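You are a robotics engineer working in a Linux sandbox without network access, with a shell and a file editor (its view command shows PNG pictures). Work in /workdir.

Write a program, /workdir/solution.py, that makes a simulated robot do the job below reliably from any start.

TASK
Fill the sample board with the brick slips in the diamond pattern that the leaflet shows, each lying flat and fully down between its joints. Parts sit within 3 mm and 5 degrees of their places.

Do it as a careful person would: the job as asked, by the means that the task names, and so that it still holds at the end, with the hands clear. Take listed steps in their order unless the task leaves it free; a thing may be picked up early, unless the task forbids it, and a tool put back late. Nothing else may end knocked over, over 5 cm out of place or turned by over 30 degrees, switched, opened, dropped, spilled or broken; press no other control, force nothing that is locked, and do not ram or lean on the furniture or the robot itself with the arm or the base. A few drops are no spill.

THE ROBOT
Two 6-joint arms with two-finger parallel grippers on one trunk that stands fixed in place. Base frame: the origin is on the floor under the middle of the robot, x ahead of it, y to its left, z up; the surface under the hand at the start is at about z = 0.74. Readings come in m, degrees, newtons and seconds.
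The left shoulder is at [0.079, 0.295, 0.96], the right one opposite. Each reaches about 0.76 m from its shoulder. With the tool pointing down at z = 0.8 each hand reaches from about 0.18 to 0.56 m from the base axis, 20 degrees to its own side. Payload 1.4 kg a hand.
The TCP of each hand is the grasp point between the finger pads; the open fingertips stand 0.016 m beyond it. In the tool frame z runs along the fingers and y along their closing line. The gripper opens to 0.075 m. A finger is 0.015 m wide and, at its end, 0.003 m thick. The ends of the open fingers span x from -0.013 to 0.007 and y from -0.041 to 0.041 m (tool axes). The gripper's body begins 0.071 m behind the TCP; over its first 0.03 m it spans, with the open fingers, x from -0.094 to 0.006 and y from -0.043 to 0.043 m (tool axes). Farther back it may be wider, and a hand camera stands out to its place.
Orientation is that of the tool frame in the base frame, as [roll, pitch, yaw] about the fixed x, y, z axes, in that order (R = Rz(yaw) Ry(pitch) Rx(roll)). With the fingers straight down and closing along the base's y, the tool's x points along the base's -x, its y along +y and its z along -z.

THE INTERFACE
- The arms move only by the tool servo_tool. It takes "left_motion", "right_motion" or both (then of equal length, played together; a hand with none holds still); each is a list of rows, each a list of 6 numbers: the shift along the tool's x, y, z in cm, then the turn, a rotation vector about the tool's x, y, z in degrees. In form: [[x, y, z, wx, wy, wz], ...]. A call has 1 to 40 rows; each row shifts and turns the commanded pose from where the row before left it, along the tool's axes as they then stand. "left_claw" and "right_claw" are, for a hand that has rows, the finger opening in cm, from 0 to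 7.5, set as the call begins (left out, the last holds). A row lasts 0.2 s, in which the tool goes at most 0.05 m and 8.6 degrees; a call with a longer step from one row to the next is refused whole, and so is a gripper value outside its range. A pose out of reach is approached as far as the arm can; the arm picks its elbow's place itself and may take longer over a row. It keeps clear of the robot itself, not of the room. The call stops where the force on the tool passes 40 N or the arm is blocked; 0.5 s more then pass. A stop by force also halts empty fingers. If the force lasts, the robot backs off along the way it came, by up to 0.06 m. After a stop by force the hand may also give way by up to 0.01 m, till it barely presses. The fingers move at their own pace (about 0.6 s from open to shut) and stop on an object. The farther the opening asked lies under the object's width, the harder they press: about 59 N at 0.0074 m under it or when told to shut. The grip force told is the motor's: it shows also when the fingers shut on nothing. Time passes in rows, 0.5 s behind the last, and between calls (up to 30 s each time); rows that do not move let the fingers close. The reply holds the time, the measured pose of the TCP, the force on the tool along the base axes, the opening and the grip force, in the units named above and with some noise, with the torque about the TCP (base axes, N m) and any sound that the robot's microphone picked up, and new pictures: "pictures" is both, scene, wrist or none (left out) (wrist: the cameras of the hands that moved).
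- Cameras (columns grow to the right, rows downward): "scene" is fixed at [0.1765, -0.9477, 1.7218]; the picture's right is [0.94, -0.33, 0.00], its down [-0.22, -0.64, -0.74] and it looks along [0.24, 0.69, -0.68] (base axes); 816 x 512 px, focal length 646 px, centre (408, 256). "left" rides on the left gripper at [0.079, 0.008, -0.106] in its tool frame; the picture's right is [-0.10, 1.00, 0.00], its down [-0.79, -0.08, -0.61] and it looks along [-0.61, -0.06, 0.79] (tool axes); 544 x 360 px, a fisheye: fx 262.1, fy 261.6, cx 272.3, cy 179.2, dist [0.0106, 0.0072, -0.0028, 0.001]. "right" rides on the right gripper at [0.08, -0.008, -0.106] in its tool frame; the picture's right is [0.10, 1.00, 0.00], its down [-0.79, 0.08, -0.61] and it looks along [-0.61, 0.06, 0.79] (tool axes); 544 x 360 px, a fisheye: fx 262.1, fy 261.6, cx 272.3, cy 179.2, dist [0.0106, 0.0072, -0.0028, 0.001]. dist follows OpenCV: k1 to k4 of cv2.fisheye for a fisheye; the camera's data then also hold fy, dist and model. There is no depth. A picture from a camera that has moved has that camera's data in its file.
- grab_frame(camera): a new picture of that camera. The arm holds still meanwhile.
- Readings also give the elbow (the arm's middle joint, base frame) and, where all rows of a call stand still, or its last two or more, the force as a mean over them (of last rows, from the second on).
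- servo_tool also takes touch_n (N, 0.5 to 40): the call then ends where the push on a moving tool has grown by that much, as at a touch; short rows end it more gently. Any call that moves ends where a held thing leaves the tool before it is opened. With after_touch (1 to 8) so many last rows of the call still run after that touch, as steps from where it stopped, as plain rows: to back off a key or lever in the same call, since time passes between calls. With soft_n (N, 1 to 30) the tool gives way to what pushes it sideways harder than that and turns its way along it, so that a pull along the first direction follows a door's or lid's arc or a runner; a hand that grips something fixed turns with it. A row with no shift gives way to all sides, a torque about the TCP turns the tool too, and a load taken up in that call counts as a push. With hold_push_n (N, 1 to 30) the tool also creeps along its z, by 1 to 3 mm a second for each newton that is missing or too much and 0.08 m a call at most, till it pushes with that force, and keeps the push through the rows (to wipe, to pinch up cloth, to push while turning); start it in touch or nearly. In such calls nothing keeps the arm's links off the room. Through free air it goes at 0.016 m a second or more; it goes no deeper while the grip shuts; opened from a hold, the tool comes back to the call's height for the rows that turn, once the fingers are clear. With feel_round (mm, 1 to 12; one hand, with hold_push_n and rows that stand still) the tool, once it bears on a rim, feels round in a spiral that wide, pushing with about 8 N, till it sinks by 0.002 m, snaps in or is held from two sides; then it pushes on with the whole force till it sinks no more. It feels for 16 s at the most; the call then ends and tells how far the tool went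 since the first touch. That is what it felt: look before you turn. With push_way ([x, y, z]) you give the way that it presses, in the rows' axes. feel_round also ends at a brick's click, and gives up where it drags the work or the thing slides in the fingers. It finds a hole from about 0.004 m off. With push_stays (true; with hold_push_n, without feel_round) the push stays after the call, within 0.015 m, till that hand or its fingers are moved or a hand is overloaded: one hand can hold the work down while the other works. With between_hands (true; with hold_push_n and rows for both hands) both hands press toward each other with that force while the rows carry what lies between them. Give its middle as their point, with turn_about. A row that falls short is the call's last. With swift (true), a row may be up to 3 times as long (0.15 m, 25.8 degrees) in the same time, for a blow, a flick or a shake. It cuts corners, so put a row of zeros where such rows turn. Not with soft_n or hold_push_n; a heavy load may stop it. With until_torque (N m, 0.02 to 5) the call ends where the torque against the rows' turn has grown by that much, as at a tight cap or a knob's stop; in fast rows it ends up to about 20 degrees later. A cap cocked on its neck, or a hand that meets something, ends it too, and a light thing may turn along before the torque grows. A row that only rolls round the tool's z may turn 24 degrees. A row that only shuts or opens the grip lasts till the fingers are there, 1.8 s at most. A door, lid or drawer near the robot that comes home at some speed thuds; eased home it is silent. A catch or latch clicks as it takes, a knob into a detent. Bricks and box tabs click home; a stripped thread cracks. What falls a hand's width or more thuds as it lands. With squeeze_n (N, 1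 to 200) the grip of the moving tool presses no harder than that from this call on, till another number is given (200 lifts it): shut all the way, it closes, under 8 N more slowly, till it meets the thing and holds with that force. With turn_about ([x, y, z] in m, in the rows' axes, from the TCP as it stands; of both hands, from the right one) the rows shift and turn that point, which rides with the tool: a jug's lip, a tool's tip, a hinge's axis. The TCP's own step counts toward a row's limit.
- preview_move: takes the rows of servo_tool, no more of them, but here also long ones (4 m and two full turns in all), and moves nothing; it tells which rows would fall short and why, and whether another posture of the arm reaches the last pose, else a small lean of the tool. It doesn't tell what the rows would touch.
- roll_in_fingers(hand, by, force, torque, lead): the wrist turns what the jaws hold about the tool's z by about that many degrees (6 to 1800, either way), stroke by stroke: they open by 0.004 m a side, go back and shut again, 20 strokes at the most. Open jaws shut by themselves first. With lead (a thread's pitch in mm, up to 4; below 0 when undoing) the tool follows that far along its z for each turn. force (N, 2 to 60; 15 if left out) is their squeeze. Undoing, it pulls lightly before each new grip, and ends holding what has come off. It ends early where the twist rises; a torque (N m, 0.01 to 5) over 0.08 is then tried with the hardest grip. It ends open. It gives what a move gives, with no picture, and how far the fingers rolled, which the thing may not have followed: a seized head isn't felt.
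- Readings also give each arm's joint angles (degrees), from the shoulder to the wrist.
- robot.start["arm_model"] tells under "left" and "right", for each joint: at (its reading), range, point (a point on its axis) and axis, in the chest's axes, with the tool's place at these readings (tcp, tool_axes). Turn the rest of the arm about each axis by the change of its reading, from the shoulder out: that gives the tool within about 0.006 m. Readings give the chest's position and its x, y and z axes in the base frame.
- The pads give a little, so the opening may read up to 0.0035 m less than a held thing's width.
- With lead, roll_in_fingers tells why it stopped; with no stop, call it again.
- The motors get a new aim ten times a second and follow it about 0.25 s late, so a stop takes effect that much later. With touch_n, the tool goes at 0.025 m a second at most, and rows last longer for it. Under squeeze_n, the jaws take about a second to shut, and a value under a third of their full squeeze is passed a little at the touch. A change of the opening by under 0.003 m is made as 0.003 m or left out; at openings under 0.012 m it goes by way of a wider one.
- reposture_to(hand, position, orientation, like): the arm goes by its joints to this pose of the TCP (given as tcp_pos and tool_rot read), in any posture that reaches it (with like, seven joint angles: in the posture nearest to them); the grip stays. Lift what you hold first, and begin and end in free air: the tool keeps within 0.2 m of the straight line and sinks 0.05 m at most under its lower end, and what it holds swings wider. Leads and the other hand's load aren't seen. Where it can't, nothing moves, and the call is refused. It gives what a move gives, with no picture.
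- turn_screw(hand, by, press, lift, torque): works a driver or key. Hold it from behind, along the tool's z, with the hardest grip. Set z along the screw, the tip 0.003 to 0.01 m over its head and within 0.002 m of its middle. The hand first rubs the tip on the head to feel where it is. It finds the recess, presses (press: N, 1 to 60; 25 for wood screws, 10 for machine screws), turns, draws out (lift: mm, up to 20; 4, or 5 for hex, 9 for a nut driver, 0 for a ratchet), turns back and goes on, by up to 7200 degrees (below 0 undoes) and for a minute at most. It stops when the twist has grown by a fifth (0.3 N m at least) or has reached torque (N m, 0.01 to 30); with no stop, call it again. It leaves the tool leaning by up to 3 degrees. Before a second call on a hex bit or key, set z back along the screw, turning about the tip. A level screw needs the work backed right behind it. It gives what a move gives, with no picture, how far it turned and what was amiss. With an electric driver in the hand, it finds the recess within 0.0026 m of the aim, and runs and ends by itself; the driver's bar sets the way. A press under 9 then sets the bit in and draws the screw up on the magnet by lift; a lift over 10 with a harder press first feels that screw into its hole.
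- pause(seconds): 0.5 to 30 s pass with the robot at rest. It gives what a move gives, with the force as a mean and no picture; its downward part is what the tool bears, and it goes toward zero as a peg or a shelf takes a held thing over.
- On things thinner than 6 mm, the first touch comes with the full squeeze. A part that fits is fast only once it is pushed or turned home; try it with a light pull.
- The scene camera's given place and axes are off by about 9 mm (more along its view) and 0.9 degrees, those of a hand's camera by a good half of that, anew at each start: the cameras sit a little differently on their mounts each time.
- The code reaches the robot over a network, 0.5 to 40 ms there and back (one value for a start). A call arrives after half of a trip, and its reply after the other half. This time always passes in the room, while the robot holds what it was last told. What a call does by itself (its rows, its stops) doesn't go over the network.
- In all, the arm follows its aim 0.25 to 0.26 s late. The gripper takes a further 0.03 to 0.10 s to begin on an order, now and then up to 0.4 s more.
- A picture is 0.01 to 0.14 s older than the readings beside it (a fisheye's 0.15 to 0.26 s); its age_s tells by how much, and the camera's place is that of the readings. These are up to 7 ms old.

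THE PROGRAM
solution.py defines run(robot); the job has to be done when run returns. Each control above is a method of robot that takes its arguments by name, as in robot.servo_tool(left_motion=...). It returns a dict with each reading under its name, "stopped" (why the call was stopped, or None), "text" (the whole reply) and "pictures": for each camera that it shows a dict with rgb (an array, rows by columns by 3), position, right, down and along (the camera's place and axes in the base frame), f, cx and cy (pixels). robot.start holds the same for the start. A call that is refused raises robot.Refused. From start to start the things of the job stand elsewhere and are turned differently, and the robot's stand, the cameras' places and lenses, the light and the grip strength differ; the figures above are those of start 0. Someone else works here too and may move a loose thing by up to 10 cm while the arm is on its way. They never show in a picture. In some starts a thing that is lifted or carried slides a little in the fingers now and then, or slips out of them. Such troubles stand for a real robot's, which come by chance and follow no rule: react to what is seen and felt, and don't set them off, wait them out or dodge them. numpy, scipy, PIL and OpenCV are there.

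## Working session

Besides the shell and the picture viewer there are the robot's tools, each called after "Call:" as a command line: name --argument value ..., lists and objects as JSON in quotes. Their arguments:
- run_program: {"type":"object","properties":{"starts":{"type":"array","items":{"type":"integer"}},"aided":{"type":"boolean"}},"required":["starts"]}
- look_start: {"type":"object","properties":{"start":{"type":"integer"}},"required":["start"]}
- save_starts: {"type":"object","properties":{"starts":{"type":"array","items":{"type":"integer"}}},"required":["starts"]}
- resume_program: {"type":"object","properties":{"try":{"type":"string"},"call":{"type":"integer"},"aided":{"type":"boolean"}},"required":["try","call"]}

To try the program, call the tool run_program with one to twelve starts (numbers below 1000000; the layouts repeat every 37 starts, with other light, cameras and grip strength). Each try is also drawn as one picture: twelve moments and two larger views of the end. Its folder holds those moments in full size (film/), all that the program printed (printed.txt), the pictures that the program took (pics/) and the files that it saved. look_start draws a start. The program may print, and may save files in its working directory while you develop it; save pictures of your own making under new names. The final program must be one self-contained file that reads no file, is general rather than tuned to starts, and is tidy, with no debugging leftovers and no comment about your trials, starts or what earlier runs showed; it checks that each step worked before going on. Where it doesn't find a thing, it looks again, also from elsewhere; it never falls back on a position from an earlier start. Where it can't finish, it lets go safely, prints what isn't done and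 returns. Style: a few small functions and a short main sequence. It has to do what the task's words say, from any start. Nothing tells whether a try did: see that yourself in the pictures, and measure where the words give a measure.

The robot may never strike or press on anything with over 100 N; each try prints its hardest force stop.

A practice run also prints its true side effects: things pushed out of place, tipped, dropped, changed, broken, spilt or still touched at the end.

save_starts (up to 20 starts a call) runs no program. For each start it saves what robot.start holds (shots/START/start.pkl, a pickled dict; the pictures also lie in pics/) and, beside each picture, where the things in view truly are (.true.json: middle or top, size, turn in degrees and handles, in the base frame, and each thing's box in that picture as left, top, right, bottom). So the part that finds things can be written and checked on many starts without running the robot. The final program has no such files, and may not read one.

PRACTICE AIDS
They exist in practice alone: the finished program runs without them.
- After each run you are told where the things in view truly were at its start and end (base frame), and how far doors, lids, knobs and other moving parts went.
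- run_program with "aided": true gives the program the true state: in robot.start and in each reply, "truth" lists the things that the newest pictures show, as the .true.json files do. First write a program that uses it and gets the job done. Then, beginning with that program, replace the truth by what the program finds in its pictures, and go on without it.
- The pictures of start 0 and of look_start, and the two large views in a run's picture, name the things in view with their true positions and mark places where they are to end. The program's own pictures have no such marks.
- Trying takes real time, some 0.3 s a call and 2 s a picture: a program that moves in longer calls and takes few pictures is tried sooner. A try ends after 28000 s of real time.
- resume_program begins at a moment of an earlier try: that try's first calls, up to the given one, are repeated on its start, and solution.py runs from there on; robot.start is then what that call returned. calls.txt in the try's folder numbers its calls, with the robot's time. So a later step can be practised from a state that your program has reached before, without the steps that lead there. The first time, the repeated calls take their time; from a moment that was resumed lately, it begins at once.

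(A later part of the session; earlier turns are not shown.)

```bash
cd /workdir && ls && wc -l src/* && cat mk.sh build.sh && cat src/a_geom.py src/b_view.py
```

```text
an1.py
an10.py
an11.py
an12.py
an13.py
an14.py
an15.py
an2.py
an3.py
an4.py
an5.py
an6.py
an7.py
an8.py
an9.py
bf.py
boards.pkl
build.sh
cal.pkl
dbg.py
ed.py
ev.py
exp
finger.pkl
fit0.pkl
kin.py
lay.py
lib.py
mk.sh
pics
runs
shots
solution.py
src
src_old
start0
t.py
tk.py
v
   70 src/a_geom.py
  151 src/b_view.py
  135 src/c_models.py
   65 src/d_chain.py
  179 src/e_finding.py
  182 src/f_arm.py
  138 src/g_plan.py
  286 src/h_job.py
 1206 total
#!/bin/bash
cd /workdir; ./build.sh; cat lib.py exp/rec.py > solution.py; python -c "import ast;ast.parse(open('solution.py').read())"
#!/bin/bash
cd /workdir; cat src/[a-y]_*.py > lib.py
import itertools
from collections import namedtuple

import cv2
import numpy as np

DEG = np.pi / 180
EX, EY, EZ = np.eye(3)


# ---------------------------------------------------------------- poses

def frame(shift=(0, 0, 0), turn=(0, 0, 0)):
    """The 4 x 4 pose with this place and this rotation vector."""
    pose = np.eye(4)
    pose[:3, :3] = cv2.Rodrigues(np.array(turn, float))[0]
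    pose[:3, 3] = shift
    return pose


def from_axes(axes, place):
    """The pose whose x, y and z axes lie nearest to the three given."""
    u, _, v = np.linalg.svd(np.array(axes, float).T)
    pose = frame(place)
    pose[:3, :3] = u @ v
    return pose


def invert(pose):
    back = np.eye(4)
    back[:3, :3] = pose[:3, :3].T
    back[:3, 3] = -pose[:3, 3] @ pose[:3, :3]
    return back


def apply(pose, points):
    return np.asarray(points) @ pose[:3, :3].T + pose[:3, 3]


def twist(pose):
    """Shift and rotation vector of a pose, as six numbers."""
    r = pose[:3, :3]
    axis = np.array([r[2, 1] - r[1, 2], r[0, 2] - r[2, 0], r[1, 0] - r[0, 1]]) / 2
    sine = np.linalg.norm(axis)
    return np.r_[pose[:3, 3], axis * np.arctan2(sine, (np.trace(r) - 1) / 2) / max(sine, 1e-12)]


def twisted(six):
    return frame(six[:3], six[3:])


def doubt_of(shifts, turns):
    """The covariance of a pose with these standard deviations, in mm and degrees."""
    return np.diag(np.r_[np.broadcast_to(shifts, 3) / 1000, np.broadcast_to(turns, 3) * DEG] ** 2)


def shifted(pose, shift):
    return frame(shift) @ pose


def heading(pose):
    return np.arctan2(pose[1, 0], pose[0, 0])


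def unit(vectors):
    return vectors / (np.linalg.norm(vectors, axis=-1, keepdims=True) + 1e-12)


def corners(half):
    return np.array(list(itertools.product((-1, 1), repeat=3))) * half


# ---------------------------------------------------------------- pictures and edge fitting

# Points on edges, the way along each, and the way across it: to its brighter side or, where it has a hue,
# to the side that shows this hue. A crease shows it on both sides.
Edges = namedtuple("Edges", "points along across hue crease")
# A fitted pose, its covariance, and which of the edge points were found in the picture.
Fit = namedtuple("Fit", "pose cov found edges")


def edges_of(rows):
    return Edges(*(np.concatenate(part) for part in zip(np.zeros((5, 0, 3)), *rows)))


def edge(points, along, across, hue=0, crease=False):
    return Edges(*np.broadcast_arrays(points, along, across, hue, crease))


def some(edges, keep):
    return Edges(*(part[keep] for part in edges))


def sample(image, pixels):
    """The image at fractional pixels, of shape (m, n, 2)."""
    pixels = pixels.astype(np.float32)
    return cv2.remap(image, pixels[..., 0], pixels[..., 1], cv2.INTER_LINEAR)


class View:
    """A picture of a hand's fisheye camera."""

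    def __init__(self, picture, balance=1.0):
        self.lens = picture
        self.image = cv2.GaussianBlur((picture["rgb"] * balance).astype(np.float32), (0, 0), 0.7)
        self.read_pose = from_axes([picture[k] for k in ("right", "down", "along")], picture["position"])
        rows, columns = self.image.shape[:2]
        v, u = np.mgrid[:rows, :columns]
        self.usable = ((np.hypot(u - picture["cx"], v - picture["cy"]) < 0.505 * columns)
                       & (u > 2) & (v > 2) & (u < columns - 3) & (v < rows - 3))

    def project(self, points):
        """Pixels of points given in the camera's frame."""
        lens = self.lens
        radius = np.hypot(points[..., 0], points[..., 1]) + 1e-12
        angle = np.arctan2(radius, points[..., 2])
        scale = angle * np.polyval(np.r_[lens["dist"][::-1], 1], angle ** 2) / radius
        return np.stack([lens["f"] * points[..., 0] * scale + lens["cx"],
                         lens["fy"] * points[..., 1] * scale + lens["cy"]], -1)

    def lookup(self, image, points):
        """The image's values where these points of the camera's frame are seen."""
        pixels = np.rint(self.project(points)).astype(int)
        return image[np.clip(pixels[..., 1], 0, len(image) - 1), np.clip(pixels[..., 0], 0, image.shape[1] - 1)]

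    def rectify(self, image, camera, xs, ys, z):
        """The image laid onto a level grid, as seen by a camera at this pose."""
        grid = np.stack(np.broadcast_arrays(xs[:, None], ys, z), -1)
        return sample(image, self.project(apply(invert(camera), grid).astype(np.float32)))

    def sees(self, points):
        return self.lookup(self.usable, points)

    def cover(self, solids, margin=3):
        """Rule out the pixels that show these convex solids, each given by its corners."""
        mask = np.zeros(self.usable.shape, np.uint8)
        for solid in solids:
            cv2.fillConvexPoly(mask, cv2.convexHull(np.rint(self.project(solid)).astype(np.int32)), 1)
        self.usable = self.usable & (cv2.dilate(mask, np.ones((2 * margin + 1,) * 2, np.uint8)) == 0)

    def contrasts(self, pose, edges, reach):
        """Contrast across each edge in half pixels up to `reach`, and the pixels per change of pose."""
        pixels = self.project(apply(pose, edges.points))
        slopes = np.stack([self.project(apply(pose, edges.points + 1e-5 * e)) - pixels for e in np.eye(3)], 1) / 1e-5
        along = unit(np.einsum("nk,nkc->nc", edges.along, slopes))
        across = along[:, ::-1] * (-1, 1)
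        gain = np.einsum("nkc,nc->nk", slopes, across)
        side = np.where((gain * edges.across).sum(1) < 0, -1, 1)[:, None]
        across, gain = across * side, gain * side
        steps = np.arange(-2 * reach - 4, 2 * reach + 5) / 2
        line = pixels[:, None] + across[:, None] * steps[:, None]
        profile = sum(sample(self.image, line + along[:, None] * s) for s in (-1.5, 0, 1.5)) / 3
        grey, hue = profile.mean(2), np.einsum("nsc,nc->ns", profile, edges.hue)
        brighter, more_hue = grey[:, 5:-3] - grey[:, 3:-5], hue[:, 5:-3] - hue[:, 3:-5]
        hued = np.clip(hue / (grey + 10) / 0.13 - 0.2, 0, 1)
        outline = more_hue + 0.13 * np.linalg.norm(edges.hue, axis=1, keepdims=True) * np.abs(brighter)
        step = np.where(edges.crease[:, :1], np.abs(brighter) * hued[:, :-8], outline)
        contrast = np.where(edges.hue.any(1)[:, None], step * hued[:, 8:], brighter)
        level = grey.mean(1)[:, None] + 30
        return contrast / level, np.hstack([gain, np.cross(edges.points, gain)])


def search_pose(view, pose, edges, doubt):
    """The change of pose, drawn from ever narrower clouds, that lays most edges on contrast."""
    rng, spread = np.random.default_rng(0), np.linalg.cholesky(doubt)
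    blur = np.linalg.norm(view.contrasts(pose, edges, 1)[1] @ spread, axis=1)
    reach = int(np.clip(3 * np.percentile(blur, 80), 4, 40))
    contrast, gain = view.contrasts(pose, edges, reach)
    strength, gain = np.tanh(contrast / 0.1).astype(np.float32), gain @ spread
    best = np.zeros((1, 6))
    for width in (1, 0.6, 0.35, 0.2, 0.1, 0.05):
        blurred = cv2.GaussianBlur(strength, (0, 0), sigmaX=max(0.5, 0.25 * width * reach), sigmaY=0.01)
        cloud = np.vstack([best, best[rng.integers(len(best), size=800)] + rng.normal(size=(800, 6)) * width])
        at = np.clip(np.rint(2 * (cloud @ gain.T + reach)).astype(int), 0, 4 * reach)
        score = blurred[np.arange(len(gain)), at].mean(1) - 0.002 * (cloud ** 2).sum(1)
        best = cloud[np.argsort(-score)[:12]]
    return spread @ best[0]


def edge_offsets(view, pose, edges, reach):
    """How many pixels from its expected place each edge is seen, and whether it is seen at all."""
    contrast, gain = view.contrasts(pose, edges, reach)
    peak = np.argmax(contrast[:, 1:-1], 1) + 1
    before, top, after = (contrast[np.arange(len(peak)), peak + k] for k in (-1, 0, 1))
    offset = (peak + 0.5 * (before - after) / np.minimum(before - 2 * top + after, -1e-9)) / 2 - reach
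    return offset, (top > 0.02) & (top >= before) & (top >= after), gain


def align(view, pose, visible_edges, doubt):
    """Fit a model's pose in the camera's frame; `doubt` is the covariance of `pose` along the model's axes."""
    guess, edges, prior = pose, visible_edges(pose), np.linalg.inv(doubt)
    if len(edges.points) >= 12:
        pose = pose @ twisted(search_pose(view, pose, edges, doubt))
        edges = visible_edges(pose)
    if len(edges.points) < 12:
        return Fit(guess, doubt, np.zeros(len(edges.points), bool), edges)
    for reach in (4, 3, 3, 2, 2, 2):
        offset, found, gain = edge_offsets(view, pose, edges, reach)
        drift, change = twist(invert(guess) @ pose), np.zeros(6)
        for _ in range(5):
            weight = found / (1 + ((offset - gain @ change) / (0.25 * reach)) ** 2)
            information = gain.T @ (gain * weight[:, None]) + prior
            change = np.linalg.solve(information, gain.T @ (offset * weight) - prior @ drift)
        pose = pose @ twisted(change)
    return Fit(pose, np.linalg.inv(information), found & (np.abs(offset - gain @ change) < 1), edges)


def support(fit):
    return fit.found.mean() if len(fit.found) else 0.0


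def behind_boxes(eye, points, boxes):
    """Which points are hidden from `eye` by boxes, each given as (pose, half size)."""
    hidden = np.zeros(len(points), bool)
    for pose, half in boxes:
        start = apply(invert(pose), eye)
        ray = apply(invert(pose), points) - start + 1e-12
        low, high = (-half - start) / ray, (half - start) / ray
        enter, leave = np.minimum(low, high).max(1), np.maximum(low, high).min(1)
        hidden |= (enter < leave) & (enter < 1) & (leave > 0)
    return hidden
```

```bash
cd /workdir && cat src/c_models.py src/d_chain.py
```

```text
# ---------------------------------------------------------------- the hand's shape (tool frame)

TIP = 0.016
FINGER_Z = np.array([13.3, 11.3, 5.3, -2.7, -12.7, -22.7, -37.7, -52.7, -66.7]) * 1e-3
FINGER_THICK = np.array([2.5, 2.75, 3.7, 5.0, 6.5, 10.1, 16.1, 22.0, 25.0]) * 1e-3
FINGER_FRONT = np.array([6.8, 6.9, 7.0, 7.2, 7.3, 7.5, 7.8, 8.1, 8.4]) * 1e-3
FINGER_BACK = np.array([-4.5, -4.9, -11.9, -19.6, -27.9, -36.0, -48.0, -60.0, -71.0]) * 1e-3
PAD_RELIEF = -0.0004 + 0.04 * (FINGER_Z[0] - FINGER_Z)


def finger_sections(opening, side):
    """The four corners of a finger at each height, from its tip to its root."""
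    inner, outer = side * (opening / 2 + PAD_RELIEF), side * (opening / 2 + FINGER_THICK)
    return np.stack([np.c_[x, y, FINGER_Z] for x, y in (
        (FINGER_FRONT, outer), (FINGER_BACK, inner), (FINGER_FRONT, inner), (FINGER_BACK, outer))], 1)


def hand_solids(opening):
    solids = [corners((0.052, 0.0125, 0.02)) + (-0.043, y, -0.0837) for y in np.linspace(-0.055, 0.055, 6)]
    for side in (-1, 1):
        sections = finger_sections(opening, side)
        solids += [np.vstack(pair) for pair in zip(sections, sections[1:])]
    return solids


def hand_points(opening):
    """Points that mark out the fingers, the gripper's body and the camera."""
    fingers = np.vstack([finger_sections(opening, side) for side in (-1, 1)]).reshape(-1, 3) + EZ * (TIP - FINGER_Z[0])
    body = itertools.product(np.linspace(-0.094, 0.008, 4), np.linspace(-0.066, 0.066, 5), (-0.066, -0.101))
    return np.vstack([fingers, list(body), corners(0.02) + (0.087, 0, -0.115)])


def finger_outline(opening):
    """The edges at which the fingers stand dark against the table, seen from the hand's camera."""
    rows = []
    for side in (-1, 1):
        sections = finger_sections(opening, side)
        for corner, last, bright in ((0, -0.0507, side * EY), (1, -0.0267, -side * EY)):
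            heights = np.arange(0.0093, last, -0.002)
            line = np.stack([np.interp(-heights, -FINGER_Z, c) for c in sections[:, corner].T], 1)
            rows.append(edge(line, unit(np.gradient(line, axis=0)), bright))
        tip = np.linspace(sections[0, 0], sections[0, 2], 5)[1:-1]
        rows += [edge(tip, EY, EX + EZ)] * 2
    return edges_of(rows)


# ---------------------------------------------------------------- the board and the slips
# The board's frame lies at the middle of the label, level with the joints' tops, x away from the robot.
# A slip's frame lies at its middle, x along its course, z through its face.

COURSE, STRETCH = 0.060, 0.110
JOINT_TOP, JOINT_FOOT = 0.0025, 0.0045      # half widths of a joint, above and below its chamfer
CHAMFER, POCKET_DEPTH = 0.003, 0.010
FULL, HALF = np.array([0.050, 0.025, 0.010]), np.array([0.0225, 0.025, 0.010])
SIZE = {"red": FULL, "yellow": FULL, "grey": FULL, "half": HALF}
# A slip's tint against the board's (log of red over green, and of green over blue), how far that may stray,
# and a blend of red, green and blue that is high on the slip and nought on the board.
TINT = {"red": (0.64, 0.18), "half": (0.64, 0.18), "yellow": (0.18, 0.52), "grey": (-0.02, -0.18)}
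TINT_SPREAD = {"red": 0.33, "half": 0.33, "yellow": 0.22, "grey": 0.115}
HUE = {"red": (1, -0.5, -0.5), "half": (1, -0.5, -0.5), "yellow": (0.5, 0.3, -0.8), "grey": (-1.2, -1.2, 2.4)}
LEAFLET = (("red", "yellow", "red"),
           ("half", "grey", "grey", "half"),
           ("grey", None, "grey"),
           ("half", "grey", "grey", "half"),
           ("red", "yellow", "red"))


class Pocket:
    """A place between the joints, and the kind of slip that belongs in it."""

    def __init__(self, kind, course, x, y):
        self.kind, self.course = kind, course
        self.middle = np.array([x, y, 0.0])
        self.cell = SIZE[kind][1::-1] + 0.005
        self.seat = frame((x, y, SIZE[kind][2] - POCKET_DEPTH), (0, 0, 90 * DEG))
        self.filled, self.slides = False, 0


def leaflet_pockets():
    pockets = []
    for course, kinds in enumerate(LEAFLET):
        y = 1.5 * STRETCH
        for kind in kinds:
            length = STRETCH / 2 if kind == "half" else STRETCH
            if kind:
                pockets.append(Pocket(kind, course, (2 - course) * COURSE, y - length / 2))
            y -= length
    return pockets


def pocket_edges(view, pose, pocket):
    """The edges of an empty pocket's walls that the camera can tell apart."""
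    eye, rows = invert(pose)[:3, 3], []
    for axis, sign in itertools.product((0, 1), (-1, 1)):
        out, along = sign * np.eye(3)[axis], np.eye(3)[1 - axis]
        span = pocket.cell[1 - axis] - 0.009
        centre = pocket.middle + out * pocket.cell[axis] + np.linspace(-span, span, int(span / 0.0035))[:, None] * along
        lines = [centre - out * JOINT_TOP, centre - out * JOINT_FOOT - EZ * CHAMFER,
                 centre - out * JOINT_FOOT - EZ * POCKET_DEPTH]
        distance = np.linalg.norm(centre - eye, axis=1)
        sight = unit(centre - eye)
        lean = np.arctan2(sight @ out, -sight[:, 2])
        pixels = view.lens["f"] / distance
        chamfer = pixels * ((JOINT_FOOT - JOINT_TOP) * np.cos(lean) + CHAMFER * np.sin(lean))
        wall = pixels * (POCKET_DEPTH - CHAMFER) * np.sin(lean)
        rows += [edge(lines[0][(wall < 0.7) | (chamfer > 3.5)], along, out),
                 edge(lines[1][(wall > 3) & (chamfer > 3.5)], along, out),
                 edge(lines[2][wall > 3], along, -out)]
    edges = edges_of(rows)
    mouth = edges.points + (eye - edges.points) * (-edges.points[:, 2:] / (eye[2] - edges.points[:, 2:]))
    return some(edges, (np.abs(mouth - pocket.middle)[:, :2] < pocket.cell - JOINT_TOP + 1e-4).all(1))


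def slip_edges(view, pose, kind, step=0.004):
    """The edges of a slip that face the camera and that it can tell apart."""
    eye, half, rows = invert(pose)[:3, 3], SIZE[kind], []
    for axis, i, j in ((0, 1, 2), (1, 0, 2), (2, 0, 1)):
        span = half[axis] - 0.003
        for si, sj in itertools.product((-1, 1), repeat=2):
            points = np.zeros((int(2 * span / step) + 1, 3))
            points[:, axis], points[:, i], points[:, j] = np.linspace(-span, span, len(points)), si * half[i], sj * half[j]
            sight = np.array([si * eye[i] - half[i], sj * eye[j] - half[j]])
            widths = 2 * half[[j, i]] * sight / np.hypot(*sight) * view.lens["f"] / np.linalg.norm(eye)
            if widths.max() > 2.5:
                inward = -si * np.eye(3)[i] - sj * np.eye(3)[j]
                rows.append(edge(points, np.eye(3)[axis], inward, HUE[kind], widths.min() > 2.5))
    return edges_of(rows)


def in_sight(view, pose, edges, boxes=()):
    """The edges that neither the hand nor boxes hide; the boxes are given in the model's frame."""
    keep = view.sees(apply(pose, edges.points))
    return some(edges, keep & ~behind_boxes(invert(pose)[:3, 3], edges.points, boxes))


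# ---------------------------------------------------------------- the arms

JOINTS = [0, 1, 3, 4, 5, 6]


class Chain:
    """An arm's kinematics as its readings have it."""

    def __init__(self, start, side):
        model = start["arm_model"][side]
        chest = from_axes(start["chest axes"], start["chest position"])
        self.zero = np.radians(model["at"])[JOINTS]
        self.limits = np.radians(model["range"])[JOINTS].T
        self.points = apply(chest, model["point"])[JOINTS]
        self.axes = unit(np.array(model["axis"])[JOINTS] @ chest[:3, :3].T)
        self.home = chest @ from_axes(model["tool_axes"], model["tcp"])
        self.spins = np.zeros((6, 4, 4))
        self.spins[:, :3, :3] = np.cross(np.eye(3), self.axes[:, None])
        self.spins[:, :3, 3] = np.cross(self.points, self.axes)

    def links(self, joints):
        angles = (joints - self.zero)[:, None, None]
        turns = np.eye(4) + np.sin(angles) * self.spins + (1 - np.cos(angles)) * self.spins @ self.spins
        return np.array(list(itertools.accumulate(turns, np.matmul)))

    def tool(self, joints):
        return self.links(joints)[-1] @ self.home

    def jacobian(self, joints):
        """The tool's twist, in its own axes, for a turn of each joint."""
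        links = self.links(joints)
        links = invert(links[-1] @ self.home) @ links
        axes = np.einsum("nij,nj->ni", links[:, :3, :3], self.axes)
        points = np.einsum("nij,nj->ni", links[:, :3, :3], self.points) + links[:, :3, 3]
        return np.vstack([np.cross(points, axes).T, axes.T])

    def solve(self, pose, joints=None):
        """The joint angles, elbow up, that give this pose; None if there are none."""
        if joints is None:
            out = complex(*(apply(pose, -0.16 * EZ) - self.points[0])[:2])
            swing, roll = self.axes[0, 2] * np.angle([out, -out / complex(*pose[:2, 0])])
            joints = np.r_[swing, np.radians([40, 80, 50, 90]), roll]
        for _ in range(20):
            miss = twist(invert(self.tool(joints)) @ pose)
            if np.abs(miss).max() < 1e-6:
                return joints
            slopes = self.jacobian(joints)
            step = np.linalg.solve(slopes.T @ slopes + 1e-8 * np.eye(6), slopes.T @ miss)
            joints = joints + step * min(1, 0.4 / np.abs(step).max())
        return None

    def rows(self, start, end, step):
        """Rows for servo_tool that take the joints evenly from start to end, by at most `step` a row."""
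        for count in itertools.count(1):
            poses = [self.tool(joints) for joints in np.linspace(start, end, count + 1)]
            rows = np.array([twist(invert(a) @ b) for a, b in zip(poses, poses[1:])])
            if np.linalg.norm(rows[:, :3], axis=1).max() < step and np.linalg.norm(rows[:, 3:], axis=1).max() < 8.4 * DEG:
                return (rows * np.repeat([100, 1 / DEG], 3)).tolist()


def read_pose(reply, side):
    roll, pitch, yaw = np.radians(reply[side + "_tool_rot"])
    return frame(reply[side + "_tcp_pos"], EZ * yaw) @ frame(turn=EY * pitch) @ frame(turn=EX * roll)
```

```bash
cd /workdir && cat src/e_finding.py
```

```text
# ---------------------------------------------------------------- finding the board and the slips

TABLE = -0.022                              # the table's height in the board's frame
BOARD_BOX = (frame(EZ * TABLE), np.array([0.165, 0.18, -TABLE]))
GRID = 0.003
Slip = namedtuple("Slip", "kind pose")


def white_balance(view, camera, pockets):
    """The gains of red, green and blue that make the floors of the pockets grey."""
    floors = apply(invert(camera), [pocket.middle - EZ * POCKET_DEPTH for pocket in pockets])
    colours = view.lookup(cv2.blur(view.image, (7, 7)), floors[view.sees(floors)])
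    return np.median(colours.mean(1, keepdims=True) / colours, 0)


def colour_maps(view):
    """For each kind, an image that is 1 where its colour shows, -1 where not, and 0 where nothing is seen."""
    logs = np.log(cv2.GaussianBlur(view.image, (0, 0), 0.8) + 4)
    tints = logs[..., :2] - logs[..., 1:]
    return {kind: (np.clip(2.3 - 2.3 * np.linalg.norm(tints - tint, axis=2) / TINT_SPREAD[kind], -1, 1)
                   * view.usable).astype(np.float32) for kind, tint in TINT.items()}


def turned_grid(reach, yaw):
    """The coordinates of a square of grid cells, in axes that are turned by `yaw`."""
    steps = GRID * np.arange(-int(reach / GRID), int(reach / GRID) + 1)
    return np.stack(np.meshgrid(steps, steps, indexing="ij"), -1) @ frame(turn=EZ * yaw)[:2, :2]


def ridges(image):
    return cv2.GaussianBlur(image, (0, 0), 0.8) - cv2.GaussianBlur(image, (0, 0), 2.5)


def joint_pattern(pockets, yaw):
    cells = turned_grid(0.21, yaw)
    inside = (np.abs(cells) < (2.5 * COURSE + JOINT_TOP, 1.5 * STRETCH + JOINT_TOP)).all(2)
    for pocket in pockets:
        inside &= (np.abs(cells - pocket.middle[:2]) > pocket.cell - JOINT_TOP).any(2)
    return ridges(inside.astype(np.float32))


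def board_guesses(view, camera, pockets):
    """Likely poses of the board in the camera's frame, for a camera that may be tipped unknowingly."""
    xs = ys = np.arange(-0.39, 0.39, GRID)
    patterns = {yaw: joint_pattern(pockets, yaw) for yaw in np.radians(np.arange(-18, 19, 3))}
    relief, guesses = np.log(view.image.mean(2) + 10), []
    for tip in itertools.product(np.radians([-7, -3.5, 0, 3.5, 7]), repeat=2):
        tipped = frame(camera[:3, 3], tip + (0,)) @ shifted(camera, -camera[:3, 3])
        level = np.clip(ridges(view.rectify(relief, tipped, xs, ys, 0)), -0.1, 0.1)
        level *= cv2.erode(view.rectify(view.usable.astype(np.uint8), tipped, xs, ys, 0), np.ones((5, 5)))
        for yaw, pattern in patterns.items():
            _, score, _, (j, i) = cv2.minMaxLoc(cv2.filter2D(level, -1, pattern, borderType=cv2.BORDER_CONSTANT))
            guesses.append((score, invert(tipped) @ frame((xs[i], ys[j], 0), EZ * yaw)))
    return [pose for _, pose in sorted(guesses, key=lambda guess: -guess[0])[:4]]


def slip_boxes(slips, margin=-0.0005):
    return [(slip.pose, SIZE[slip.kind] + margin) for slip in slips]


def seated(pockets):
    return [Slip(pocket.kind, pocket.seat) for pocket in pockets if pocket.filled]


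def fit_board(view, pose, doubt, pockets, loose):
    """Fit the board by its empty pockets and the slips that sit in the others."""
    def visible_edges(pose):
        rows = [pocket_edges(view, pose, pocket) for pocket in pockets if not pocket.filled]
        for slip in seated(pockets):
            edges = slip_edges(view, pose @ slip.pose, slip.kind, 0.007)
            turn = slip.pose[:3, :3].T
            edges = Edges(apply(slip.pose, edges.points), edges.along @ turn, edges.across @ turn, *edges[3:])
            rows.append(some(edges, edges.points[:, 2] > 0.008))
        return in_sight(view, pose, edges_of(rows), slip_boxes(seated(pockets) + loose))

    first = align(view, pose, visible_edges, doubt)
    return align(view, first.pose, visible_edges, doubt_of(2, 0.7))


def fit_slip(view, camera, slip, doubt, others=()):
    """Fit a slip whose pose in the board's frame is roughly known; gives the slip and the fit."""
    def visible_edges(pose):
        boxes = [(invert(camera @ pose) @ box, half) for box, half in slip_boxes(others) + [BOARD_BOX]]
        return in_sight(view, pose, slip_edges(view, pose, slip.kind), boxes)

    fit = align(view, invert(camera) @ slip.pose, visible_edges, doubt)
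    return Slip(slip.kind, camera @ fit.pose), fit


def face_points(slip, inset=0.004):
    """Points spread over a slip's face, in the board's frame."""
    x, y, z = SIZE[slip.kind] - (inset, inset, 0)
    return apply(slip.pose, list(itertools.product(np.linspace(-x, x, 9), np.linspace(-y, y, 5), [z])))


def colour_share(view, colours, camera, slip):
    """From 1 if the slip's whole face shows its colour to -1 if it shows another; 0 if it is hidden."""
    return view.lookup(colours[slip.kind], apply(invert(camera), face_points(slip))).mean()


def in_full_view(view, camera, slip):
    """Whether the camera is near enough and high enough over a slip, with little of it hidden."""
    sight = camera[:3, 3] - slip.pose[:3, 3]
    shown = view.sees(apply(invert(camera), face_points(slip, -0.004)))
    return np.linalg.norm(sight) < 0.36 and unit(sight)[2] > 0.5 and shown.mean() > 0.8


def seen_all_round(fit):
    """Whether most of a slip's edges were found, and some on each of its four sides."""
    level = fit.edges.along[:, 2] == 0
    sides = [fit.found & level & (fit.edges.across[:, axis] == sign) for axis in (0, 1) for sign in (-1, 1)]
    return support(fit) > 0.65 and min(side.sum() for side in sides) >= 4


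def evenness(view, camera, slip):
    """The share of a slip's face that is as bright at the rim as a little farther in."""
    rim, inner = (view.lookup(view.image, apply(invert(camera), face_points(slip, inset))).sum(1) + 10
                  for inset in (0.002, 0.009))
    return (np.abs(np.log(rim / inner)) < 0.15).mean()


def footprint_pattern(kind, yaw):
    outside = (np.abs(turned_grid(0.066, yaw)) - SIZE[kind][:2]).max(2)
    inside, ring = outside < -0.001, (outside > 0.001) & (outside < 0.008)
    return (inside / inside.sum() - 0.5 * ring / ring.sum()).astype(np.float32)


def slip_guesses(view, colours, camera, floor):
    """Slips that would explain the colours if they lay flat at this height, with a score for each."""
    xs, ys = (camera[axis, 3] + np.arange(-0.33, 0.33, GRID) for axis in (0, 1))
    yaws = np.radians(np.arange(0, 180, 7.5))
    for kind, half in SIZE.items():
        ground = np.minimum(*(view.rectify(colours[kind], camera, xs, ys, floor + z) for z in (0.012, 2 * half[2])))
        scores = np.array([cv2.filter2D(ground, -1, footprint_pattern(kind, yaw)) for yaw in yaws])
        best = scores.max(0)
        for i, j in np.argwhere((best > 0.6) & (best == cv2.dilate(best, np.ones((11, 11))))):
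            guess = Slip(kind, frame((xs[i], ys[j], floor + half[2]), EZ * yaws[scores[:, i, j].argmax()]))
            yield best[i, j], guess
            if kind == "half":
                yield best[i, j], Slip(kind, guess.pose @ frame(turn=EZ * 90 * DEG))


def touches(points, boxes):
    return any((np.abs(apply(invert(pose), points)) < half).all(1).any() for pose, half in boxes)


def overlap(one, other):
    """Whether two slips would take up the same room."""
    return any(touches(face_points(a, 0.012) - 0.01 * a.pose[:3, 2], slip_boxes([b]))
               for a, b in ((one, other), (other, one)))


def on_board(slip):
    return (np.abs(face_points(slip, 0)[:, :2]) < BOARD_BOX[1][:2]).all(1).any()


def find_slips(view, camera, placed, strays):
    """The loose slips in full view: those flat on the table and, if asked, strays that lie anyhow on the board."""
    colours, found = colour_maps(view), []
    searches = [(TABLE, doubt_of((4, 4, 1.5), (0.6, 0.6, 6)))]
    searches += [(floor, doubt_of(5, (12, 7, 6))) for floor in (-0.008, 0.004) if strays]
    for floor, doubt in searches:
        for score, guess in slip_guesses(view, colours, camera, floor):
            if floor != TABLE and not on_board(guess):
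                continue
            slip, fit = fit_slip(view, camera, guess, doubt, placed)
            if seen_all_round(fit) and in_full_view(view, camera, slip):
                score += 2 * support(fit) + 2 * evenness(view, camera, slip) + 0.004 * fit.found.sum()
                found.append((score + 0.1 * (floor == TABLE), slip))
    slips = []
    for _, slip in sorted(found, key=lambda pair: -pair[0]):
        face = face_points(slip, 0.008)
        beyond = face + 0.2 * (face - camera[:3, 3])
        rivals = slips + [other for other in placed if TINT[other.kind] == TINT[slip.kind]]
        if behind_boxes(camera[:3, 3], beyond, slip_boxes(rivals)).mean() < 0.6:
            slips.append(slip)
    return slips
```

```bash
cd /workdir && cat src/f_arm.py
```

```text
# ---------------------------------------------------------------- an arm that learns its errors

BOARD_GUESS = np.array([0.4, 0.0, 0.762])
# What may be off, and what changes from look to look: six joints, the camera's mount, the board's pose.
ERROR_SPREAD = np.r_[np.radians([1, 1.5, 1.5, 4, 4, 4]), [0.003] * 3, [0.6 * DEG] * 3, 0.2, 0.2, 0.01, [0.4 * DEG] * 2, 0.3]
JITTER = np.r_[[0.15 * DEG] * 6, [0.0004] * 3, [0.05 * DEG] * 3, np.zeros(6)]
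FRICTION = np.radians([0.15, 0.5, 0.27, 0.15, 0.17, 0.15])    # how far each joint trails its command
STILL = [[0.0] * 6]
STAND_FRONT, STAND_TOP = 0.167, 0.878       # the robot keeps its hands out of the stand that it is built on


class Arm(Chain):
    """An arm in the board's frame."""

    def __init__(self, robot, side):
        super().__init__(robot.start, side)
        self.robot, self.side, self.sign = robot, side, 1 if side == "left" else -1
        self.mount = invert(read_pose(robot.start, side)) @ View(robot.start["pictures"][side]).read_pose
        self.errors, self.lasting, self.doubt = np.zeros(18), np.zeros(18), np.diag(ERROR_SPREAD ** 2)
        self.aim, self.sag, self.slack = self.zero, np.zeros(6), np.zeros(6)
        self.balance = 1.0
        self.note(robot.start)

    def note(self, reply):
        self.reply, self.opening = reply, reply[self.side + "_grip_width"]
        coarse = np.radians(reply[self.side + "_joint angles"])[JOINTS]
        fine = self.solve(read_pose(reply, self.side), coarse)
        self.joints = coarse if fine is None else fine

    def board(self, errors=None):
        """The board's pose in the base frame."""
        return shifted(twisted((self.errors if errors is None else errors)[12:]), BOARD_GUESS)

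    def camera(self, joints=None, errors=None):
        joints, errors = self.joints if joints is None else joints, self.errors if errors is None else errors
        return invert(self.board(errors)) @ self.tool(joints + errors[:6]) @ self.mount @ twisted(errors[6:12])

    def hand(self, joints=None):
        """The true pose of the TCP."""
        return self.camera(joints) @ invert(self.mount)

    def joints_for(self, hand, near=None):
        """The joint readings at which the TCP truly has this pose; None if there are none."""
        offsets = self.errors[:6]
        tool = self.board() @ hand @ self.mount @ invert(self.mount @ twisted(self.errors[6:12]))
        joints = self.solve(tool, None if near is None else near + offsets)
        return None if joints is None else joints - offsets

    def expected_board(self, errors):
        """The board's pose in the camera's frame, and how it changes with each error."""
        camera = self.camera(errors=errors)
        slopes = [twist(camera @ invert(self.camera(errors=errors + 1e-6 * e))) / 1e-6 for e in np.eye(18)]
        return invert(camera), np.array(slopes).T

    def board_doubt(self):
        slopes = self.expected_board(self.errors)[1]
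        return slopes @ (self.doubt + np.diag(JITTER ** 2)) @ slopes.T

    def learn(self, fit):
        """Take a sight of the board into the errors, as an iterated Kalman filter does."""
        doubt = self.doubt + np.diag((0.2 * JITTER) ** 2)
        total = doubt + np.diag(JITTER ** 2)
        for _ in range(4):
            pose, slopes = self.expected_board(self.errors)
            weights = slopes.T @ np.linalg.inv(slopes @ total @ slopes.T + fit.cov)
            news = weights @ (twist(invert(pose) @ fit.pose) + slopes @ (self.errors - self.lasting))
            self.errors = self.lasting + total @ news
        self.lasting = self.lasting + doubt @ news
        doubt = doubt - doubt @ weights @ slopes @ doubt
        self.doubt = (doubt + doubt.T) / 2

    def fit_fingers(self, view):
        """Find where the camera truly sits by the fingers' outline; tells whether that was seen."""
        outline = finger_outline(self.opening)
        fit = align(view, invert(self.mount), lambda pose: outline, doubt_of(6, 0.4))
        fit = align(view, fit.pose, lambda pose: outline, doubt_of(1.5, 0.3))
        if support(fit) > 0.7:
            self.mount = invert(fit.pose)
        return support(fit) > 0.7

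    def view(self):
        """The newest picture, with the hand's own parts ruled out."""
        view = View(self.reply["pictures"][self.side], self.balance)
        view.cover([apply(invert(self.mount), solid) for solid in hand_solids(self.opening)])
        return view

    def strain(self, hand, opening, rise=0.04):
        """How near a pose, and the way up from it, come to the arm's limits: 0 if at ease, inf if beyond them."""
        if np.linalg.norm(apply(self.board(), hand[:3, 3]) - self.points[1]) > 0.76:
            return np.inf
        raised = self.joints_for(shifted(hand, EZ * rise))
        joints = None if raised is None else self.joints_for(hand, raised)
        if joints is None:
            return np.inf
        room = np.minimum(joints - self.limits[0], self.limits[1] - joints) - 4 * DEG
        room[2] = min(raised[2], joints[2]) - 22 * DEG
        points = apply(self.tool(joints), hand_points(opening))
        gap = np.maximum(points[:, 0] - STAND_FRONT, points[:, 2] - STAND_TOP).min()
        ease = np.r_[room / np.radians([8, 8, 20, 8, 8, 8]), gap / 0.006]
        return np.inf if ease.min() < 0 else np.clip(1 - ease, 0, 1).sum()

    def servo(self, rows, look=False, claw=None):
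        """Play rows, in as many calls as they need; tells whether they ran through."""
        for first in range(0, len(rows), 40):
            orders = {self.side + "_motion": rows[first:first + 40]}
            if claw is not None:
                orders[self.side + "_claw"] = 100 * claw
            if look and first + 40 >= len(rows):
                orders["pictures"] = "wrist"
            self.note(self.robot.servo_tool(**orders))
            if self.reply["stopped"]:
                trace("STOPPED", self.reply["stopped"])
                self.aim = self.joints
                return False
        return True

    def reposture(self, position, orientation):
        """Go to a pose as it is read, which also makes the commanded pose known."""
        self.note(self.robot.reposture_to(hand=self.side, position=position, orientation=orientation))
        commanded = read_pose({"_tcp_pos": position, "_tool_rot": orientation}, "")
        self.aim, self.sag, self.slack = self.solve(commanded, self.joints), np.zeros(6), np.zeros(6)

    def drive(self, path, step=0.01, look=False, claw=None, free=True):
        """Move through these joint angles, aiming past each by as much as weight and friction hold the joints back."""
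        if any(goal is None for goal in path):
            return False
        rows, joints = [], self.joints
        for goal in path:
            way = np.clip((goal - joints) / (0.08 * DEG), -1, 1)
            self.slack = self.slack + np.abs(way) * (np.sign(way) * FRICTION - self.slack)
            lead = self.sag + self.slack
            start = joints + lead if not rows else self.aim
            rows = (rows or self.rows(self.aim, start, 0.01)) + self.rows(start, goal + lead, step)
            self.aim, joints = goal + lead, goal
        if not self.servo(rows + STILL * (1 + look), look, claw):
            return False
        if free:
            self.sag = np.clip(self.aim - self.joints - self.slack, -2.5 * DEG, 2.5 * DEG)
        return True

    def miss(self, hand):
        """How far the ends of a slip between the fingers are from where this pose has them; height counts less."""
        points = np.array([[-0.04, 0, 0.02], [0.04, 0, 0.02]])
        return np.linalg.norm((apply(self.hand(), points) - apply(hand, points)) * (1, 1, 0.4), axis=1).max()

    def go(self, *hands, **manner):
        """Go a short way through these poses; tells whether nothing stopped the arm."""
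        done = self.drive([self.joints_for(hand, self.joints) for hand in hands], **manner)
        trace("  go", m6(invert(frame(hands[-1][:3, 3])) @ self.hand() @ invert(shifted(hands[-1], -hands[-1][:3, 3]))), self.reply[self.side + "_ft_force"])
        return done

    def close_in(self, hand, heights, within):
        """Step down through these heights over a pose, correcting on the way; tells whether the last was met."""
        for i, height in enumerate(heights + heights[-1:] * 3):
            goal = shifted(hand, EZ * height)
            if not self.go(goal):
                return False
            if i + 1 >= len(heights) and self.miss(goal) < within:
                break
        return self.miss(goal) < 3 * within

    def travel(self, hands, lowest, load=(), **manner):
        """Go a long way through poses, keeping the hand and the points of its load above a height."""
        points, path = np.vstack([hand_points(self.opening), *load]), [self.joints]
        for hand in hands:
            goal = self.joints_for(hand)
            if goal is not None:
                path += list(np.linspace(path[-1], goal, 2 + int(np.abs(goal - path[-1]).max() / (15 * DEG)))[1:])
        for i, joints in enumerate(path[:-1]):
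            on_way = self.hand(joints)
            raised = self.joints_for(shifted(on_way, EZ * max(0, lowest - apply(on_way, points)[:, 2].min())), joints)
            path[i] = joints if raised is None else raised
        return goal is not None and self.drive(path, step=0.035, **manner)

    def claw(self, opening):
        return self.servo(STILL * 3, claw=opening)

    def look(self):
        while not self.servo(STILL, look=True) and self.side not in self.reply["pictures"]:
            pass
```

```bash
cd /workdir && cat src/g_plan.py
```

```text
# ---------------------------------------------------------------- choosing grips and moves

# A slip to carry: how it lies in the hand, the hand's pose and opening to take it, and where it is to lie.
Carry = namedtuple("Carry", "arm slip hand opening held target")
# A slip to slide under the shut fingertips: the hand's pose on its face, and the way to go.
Slide = namedtuple("Slide", "arm slip hand opening way")
NO_MOVE = (np.inf, None)
LABEL = frame(EZ * FULL[2], EZ * 90 * DEG)  # where a slip is passed from one grip to another
ABOUT_TURN = frame(turn=EZ * np.pi)
TABLE_BOX = (frame(EZ * (TABLE - 0.106)), np.array([1, 1, 0.1]))
# All the room that the leaflet's easel may take up behind the board.
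EASEL_BOX = (frame((0.19, 0, TABLE), EY * 27 * DEG) @ frame((0.1, 0, 0.14)), np.array([0.1, 0.28, 0.16]))


def downward(place, yaw, lean=0.0):
    """The hand with its fingertips on a place, leaning by so many degrees about its closing line."""
    return (frame(place, EZ * yaw * DEG) @ frame(turn=EX * np.pi) @ frame(turn=EY * lean * DEG)
            @ frame((-0.001, 0, -TIP)))


def cheapest(options):
    return min(options, key=lambda option: option[0], default=NO_MOVE)


def least_strain(arm, options, opening):
    """Of hand poses, each with a cost, the one for which that cost and the arm's strain are least."""
    best = NO_MOVE
    for cost, hand in sorted(options, key=lambda option: option[0]):
        if cost < best[0]:
            best = cheapest([best, (cost + arm.strain(hand, opening), hand)])
    return best


def span(held):
    """The width of a held slip between the fingers."""
    return 2 * np.abs(np.rint(held.pose[1, :3])) @ SIZE[held.kind]


def near_easel(hand, opening):
    points = apply(hand, hand_points(opening))
    return touches(points[points[:, 2] > 0.025], [EASEL_BOX])


def grips(kind):
    """The ways in which a slip may lie in the hand, each with a cost, the best first."""
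    options = []
    for lean, depth, yaw in itertools.product((0, -12, 12, -24, 24, -33, 33), (0.013, 0.008), (0, 90)):
        if yaw == 0 or kind == "half":
            hand = downward(EZ * (SIZE[kind][2] - depth + 0.005 * abs(np.sin(lean * DEG))), yaw, lean)
            options.append(((lean / 28) ** 2 + 1.5 * (depth < 0.01) + 0.2 * (yaw > 0), Slip(kind, invert(hand))))
    return sorted(options, key=lambda option: option[0])


def best_pick(arm, slip, held, obstacles):
    """The cost, pose and opening of the hand that takes a slip into this grip."""
    for extra, room in ((0, 0.016), (1, 0.007)):
        opening, options = span(held) + room, []
        for turn, tilt in itertools.product((np.eye(4), ABOUT_TURN), (0, -8, 8)):
            tilted = frame(EZ * TIP, EX * tilt * DEG) @ frame(-EZ * TIP)
            hand = slip.pose @ turn @ invert(held.pose) @ tilted
            if not touches(apply(hand, hand_points(opening)), obstacles) and not near_easel(hand, opening):
                options.append((extra + abs(tilt) / 8, hand))
        if options:
            return least_strain(arm, options, opening) + (opening,)
    return np.inf, None, None


def best_setting(arm, held, target):
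    """The cost and pose of the hand that sets a held slip down: flat or, for reach, with one edge first."""
    options = []
    for turn, side, tilt in itertools.product((np.eye(4), ABOUT_TURN), (-1, 1), (0, 6, 12, 20, 28)):
        across = side * np.rint(held.pose[1, :3]) * (1, 1, 0)
        low_edge = SIZE[held.kind] * (across - EZ)
        tipped = frame(low_edge - across * tilt * 6e-5, np.cross(EZ, across) * tilt * DEG) @ frame(-low_edge)
        hand = target @ turn @ tipped @ invert(held.pose)
        if apply(hand, hand_points(0.05)[72:])[:, 2].min() > 0.025:
            options.append((tilt / 8, hand))
    return least_strain(arm, options, span(held) + 0.007)


def obstacles_for(slip, slips):
    others = [other for other in slips if other is not slip]
    return slip_boxes(others, 0.0015) + [BOARD_BOX, TABLE_BOX]


def best_carry(arm, choices, target, slips):
    """The cheapest way for an arm to carry one of the slips, each with a cost, to a target."""
    best = NO_MOVE
    for grip_cost, held in grips(choices[0][1].kind):
        if grip_cost + cheapest(choices)[0] >= best[0]:
            break
        grip_cost += best_setting(arm, held, target)[0]
        for cost, slip in choices:
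            if grip_cost + cost < best[0]:
                pick_cost, hand, opening = best_pick(arm, slip, held, obstacles_for(slip, slips))
                best = cheapest([best, (grip_cost + cost + pick_cost, Carry(arm, slip, hand, opening, held, target))])
    return best


def best_slide(arm, slip, way):
    """The cost and move by which an arm slides a slip along a way."""
    out = unit((apply(arm.board(), slip.pose[:3, 3]) - arm.points[0]) * (1, 1, 0)) @ arm.board()[:3, :3]
    face, options = apply(slip.pose, EZ * FULL[2]), []
    for lean in (0, -15, 15, -25, 25, -35, 35):
        hand = downward(face, np.degrees(np.arctan2(-out[1], -out[0])), lean)
        cost = (lean / 28) ** 2 + near_easel(hand, 0) + arm.strain(shifted(hand, way), 0)
        options.append((cost, hand))
    cost, hand = least_strain(arm, options, 0)
    return cost, Slide(arm, slip, hand, 0.075, way)


def best_fetch(arm, slip, slips):
    """The cheapest slide over the table that brings a slip to where the arm can take it."""
    best, held, obstacles = NO_MOVE, grips(slip.kind)[0][1], obstacles_for(slip, slips)
    for length, angle in itertools.product((0.05, 0.08, 0.11, 0.15), np.radians(np.arange(0, 360, 22.5))):
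        way, cost = length * np.array([np.cos(angle), np.sin(angle), 0]), 10 * length
        stages = [Slip(slip.kind, shifted(slip.pose, share * way)) for share in (0.4, 0.7, 1, 1.15)]
        cost += sum(touches(face_points(stage, -0.003) - EZ * 0.01, obstacles) for stage in stages)
        if cost < best[0] and not on_board(stages[-1]) and abs(stages[-1].pose[1, 3]) < 0.52:
            cost += best_pick(arm, stages[2], held, obstacles)[0] + min(1, best_pick(arm, stages[1], held, obstacles)[0])
            if cost < best[0]:
                slide_cost, slide = best_slide(arm, slip, way)
                best = cheapest([best, (cost + slide_cost, slide)])
    return best


def best_gaze(arm, point):
    """The hand's pose from which the camera looks down on a point, past the fingertips."""
    sight = unit(np.array([-0.3, 0, 1]))
    options = []
    for yaw, lean, slant in itertools.product((90, -90, 135, -135, 180), (17, 0), (0, 15, 30, -20)):
        hand = frame(turn=-EY * slant * DEG) @ downward(np.zeros(3), yaw, lean)
        hand = shifted(hand, point - apply(hand, arm.mount[:3, 3] + 0.25 * sight))
        if not near_easel(hand, 0.075):
            options.append((3 * (1 + (hand[:3, :3] @ sight)[2]) + 0.1 * (yaw != 90 * arm.sign), hand))
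    return least_strain(arm, options, 0.075)
```

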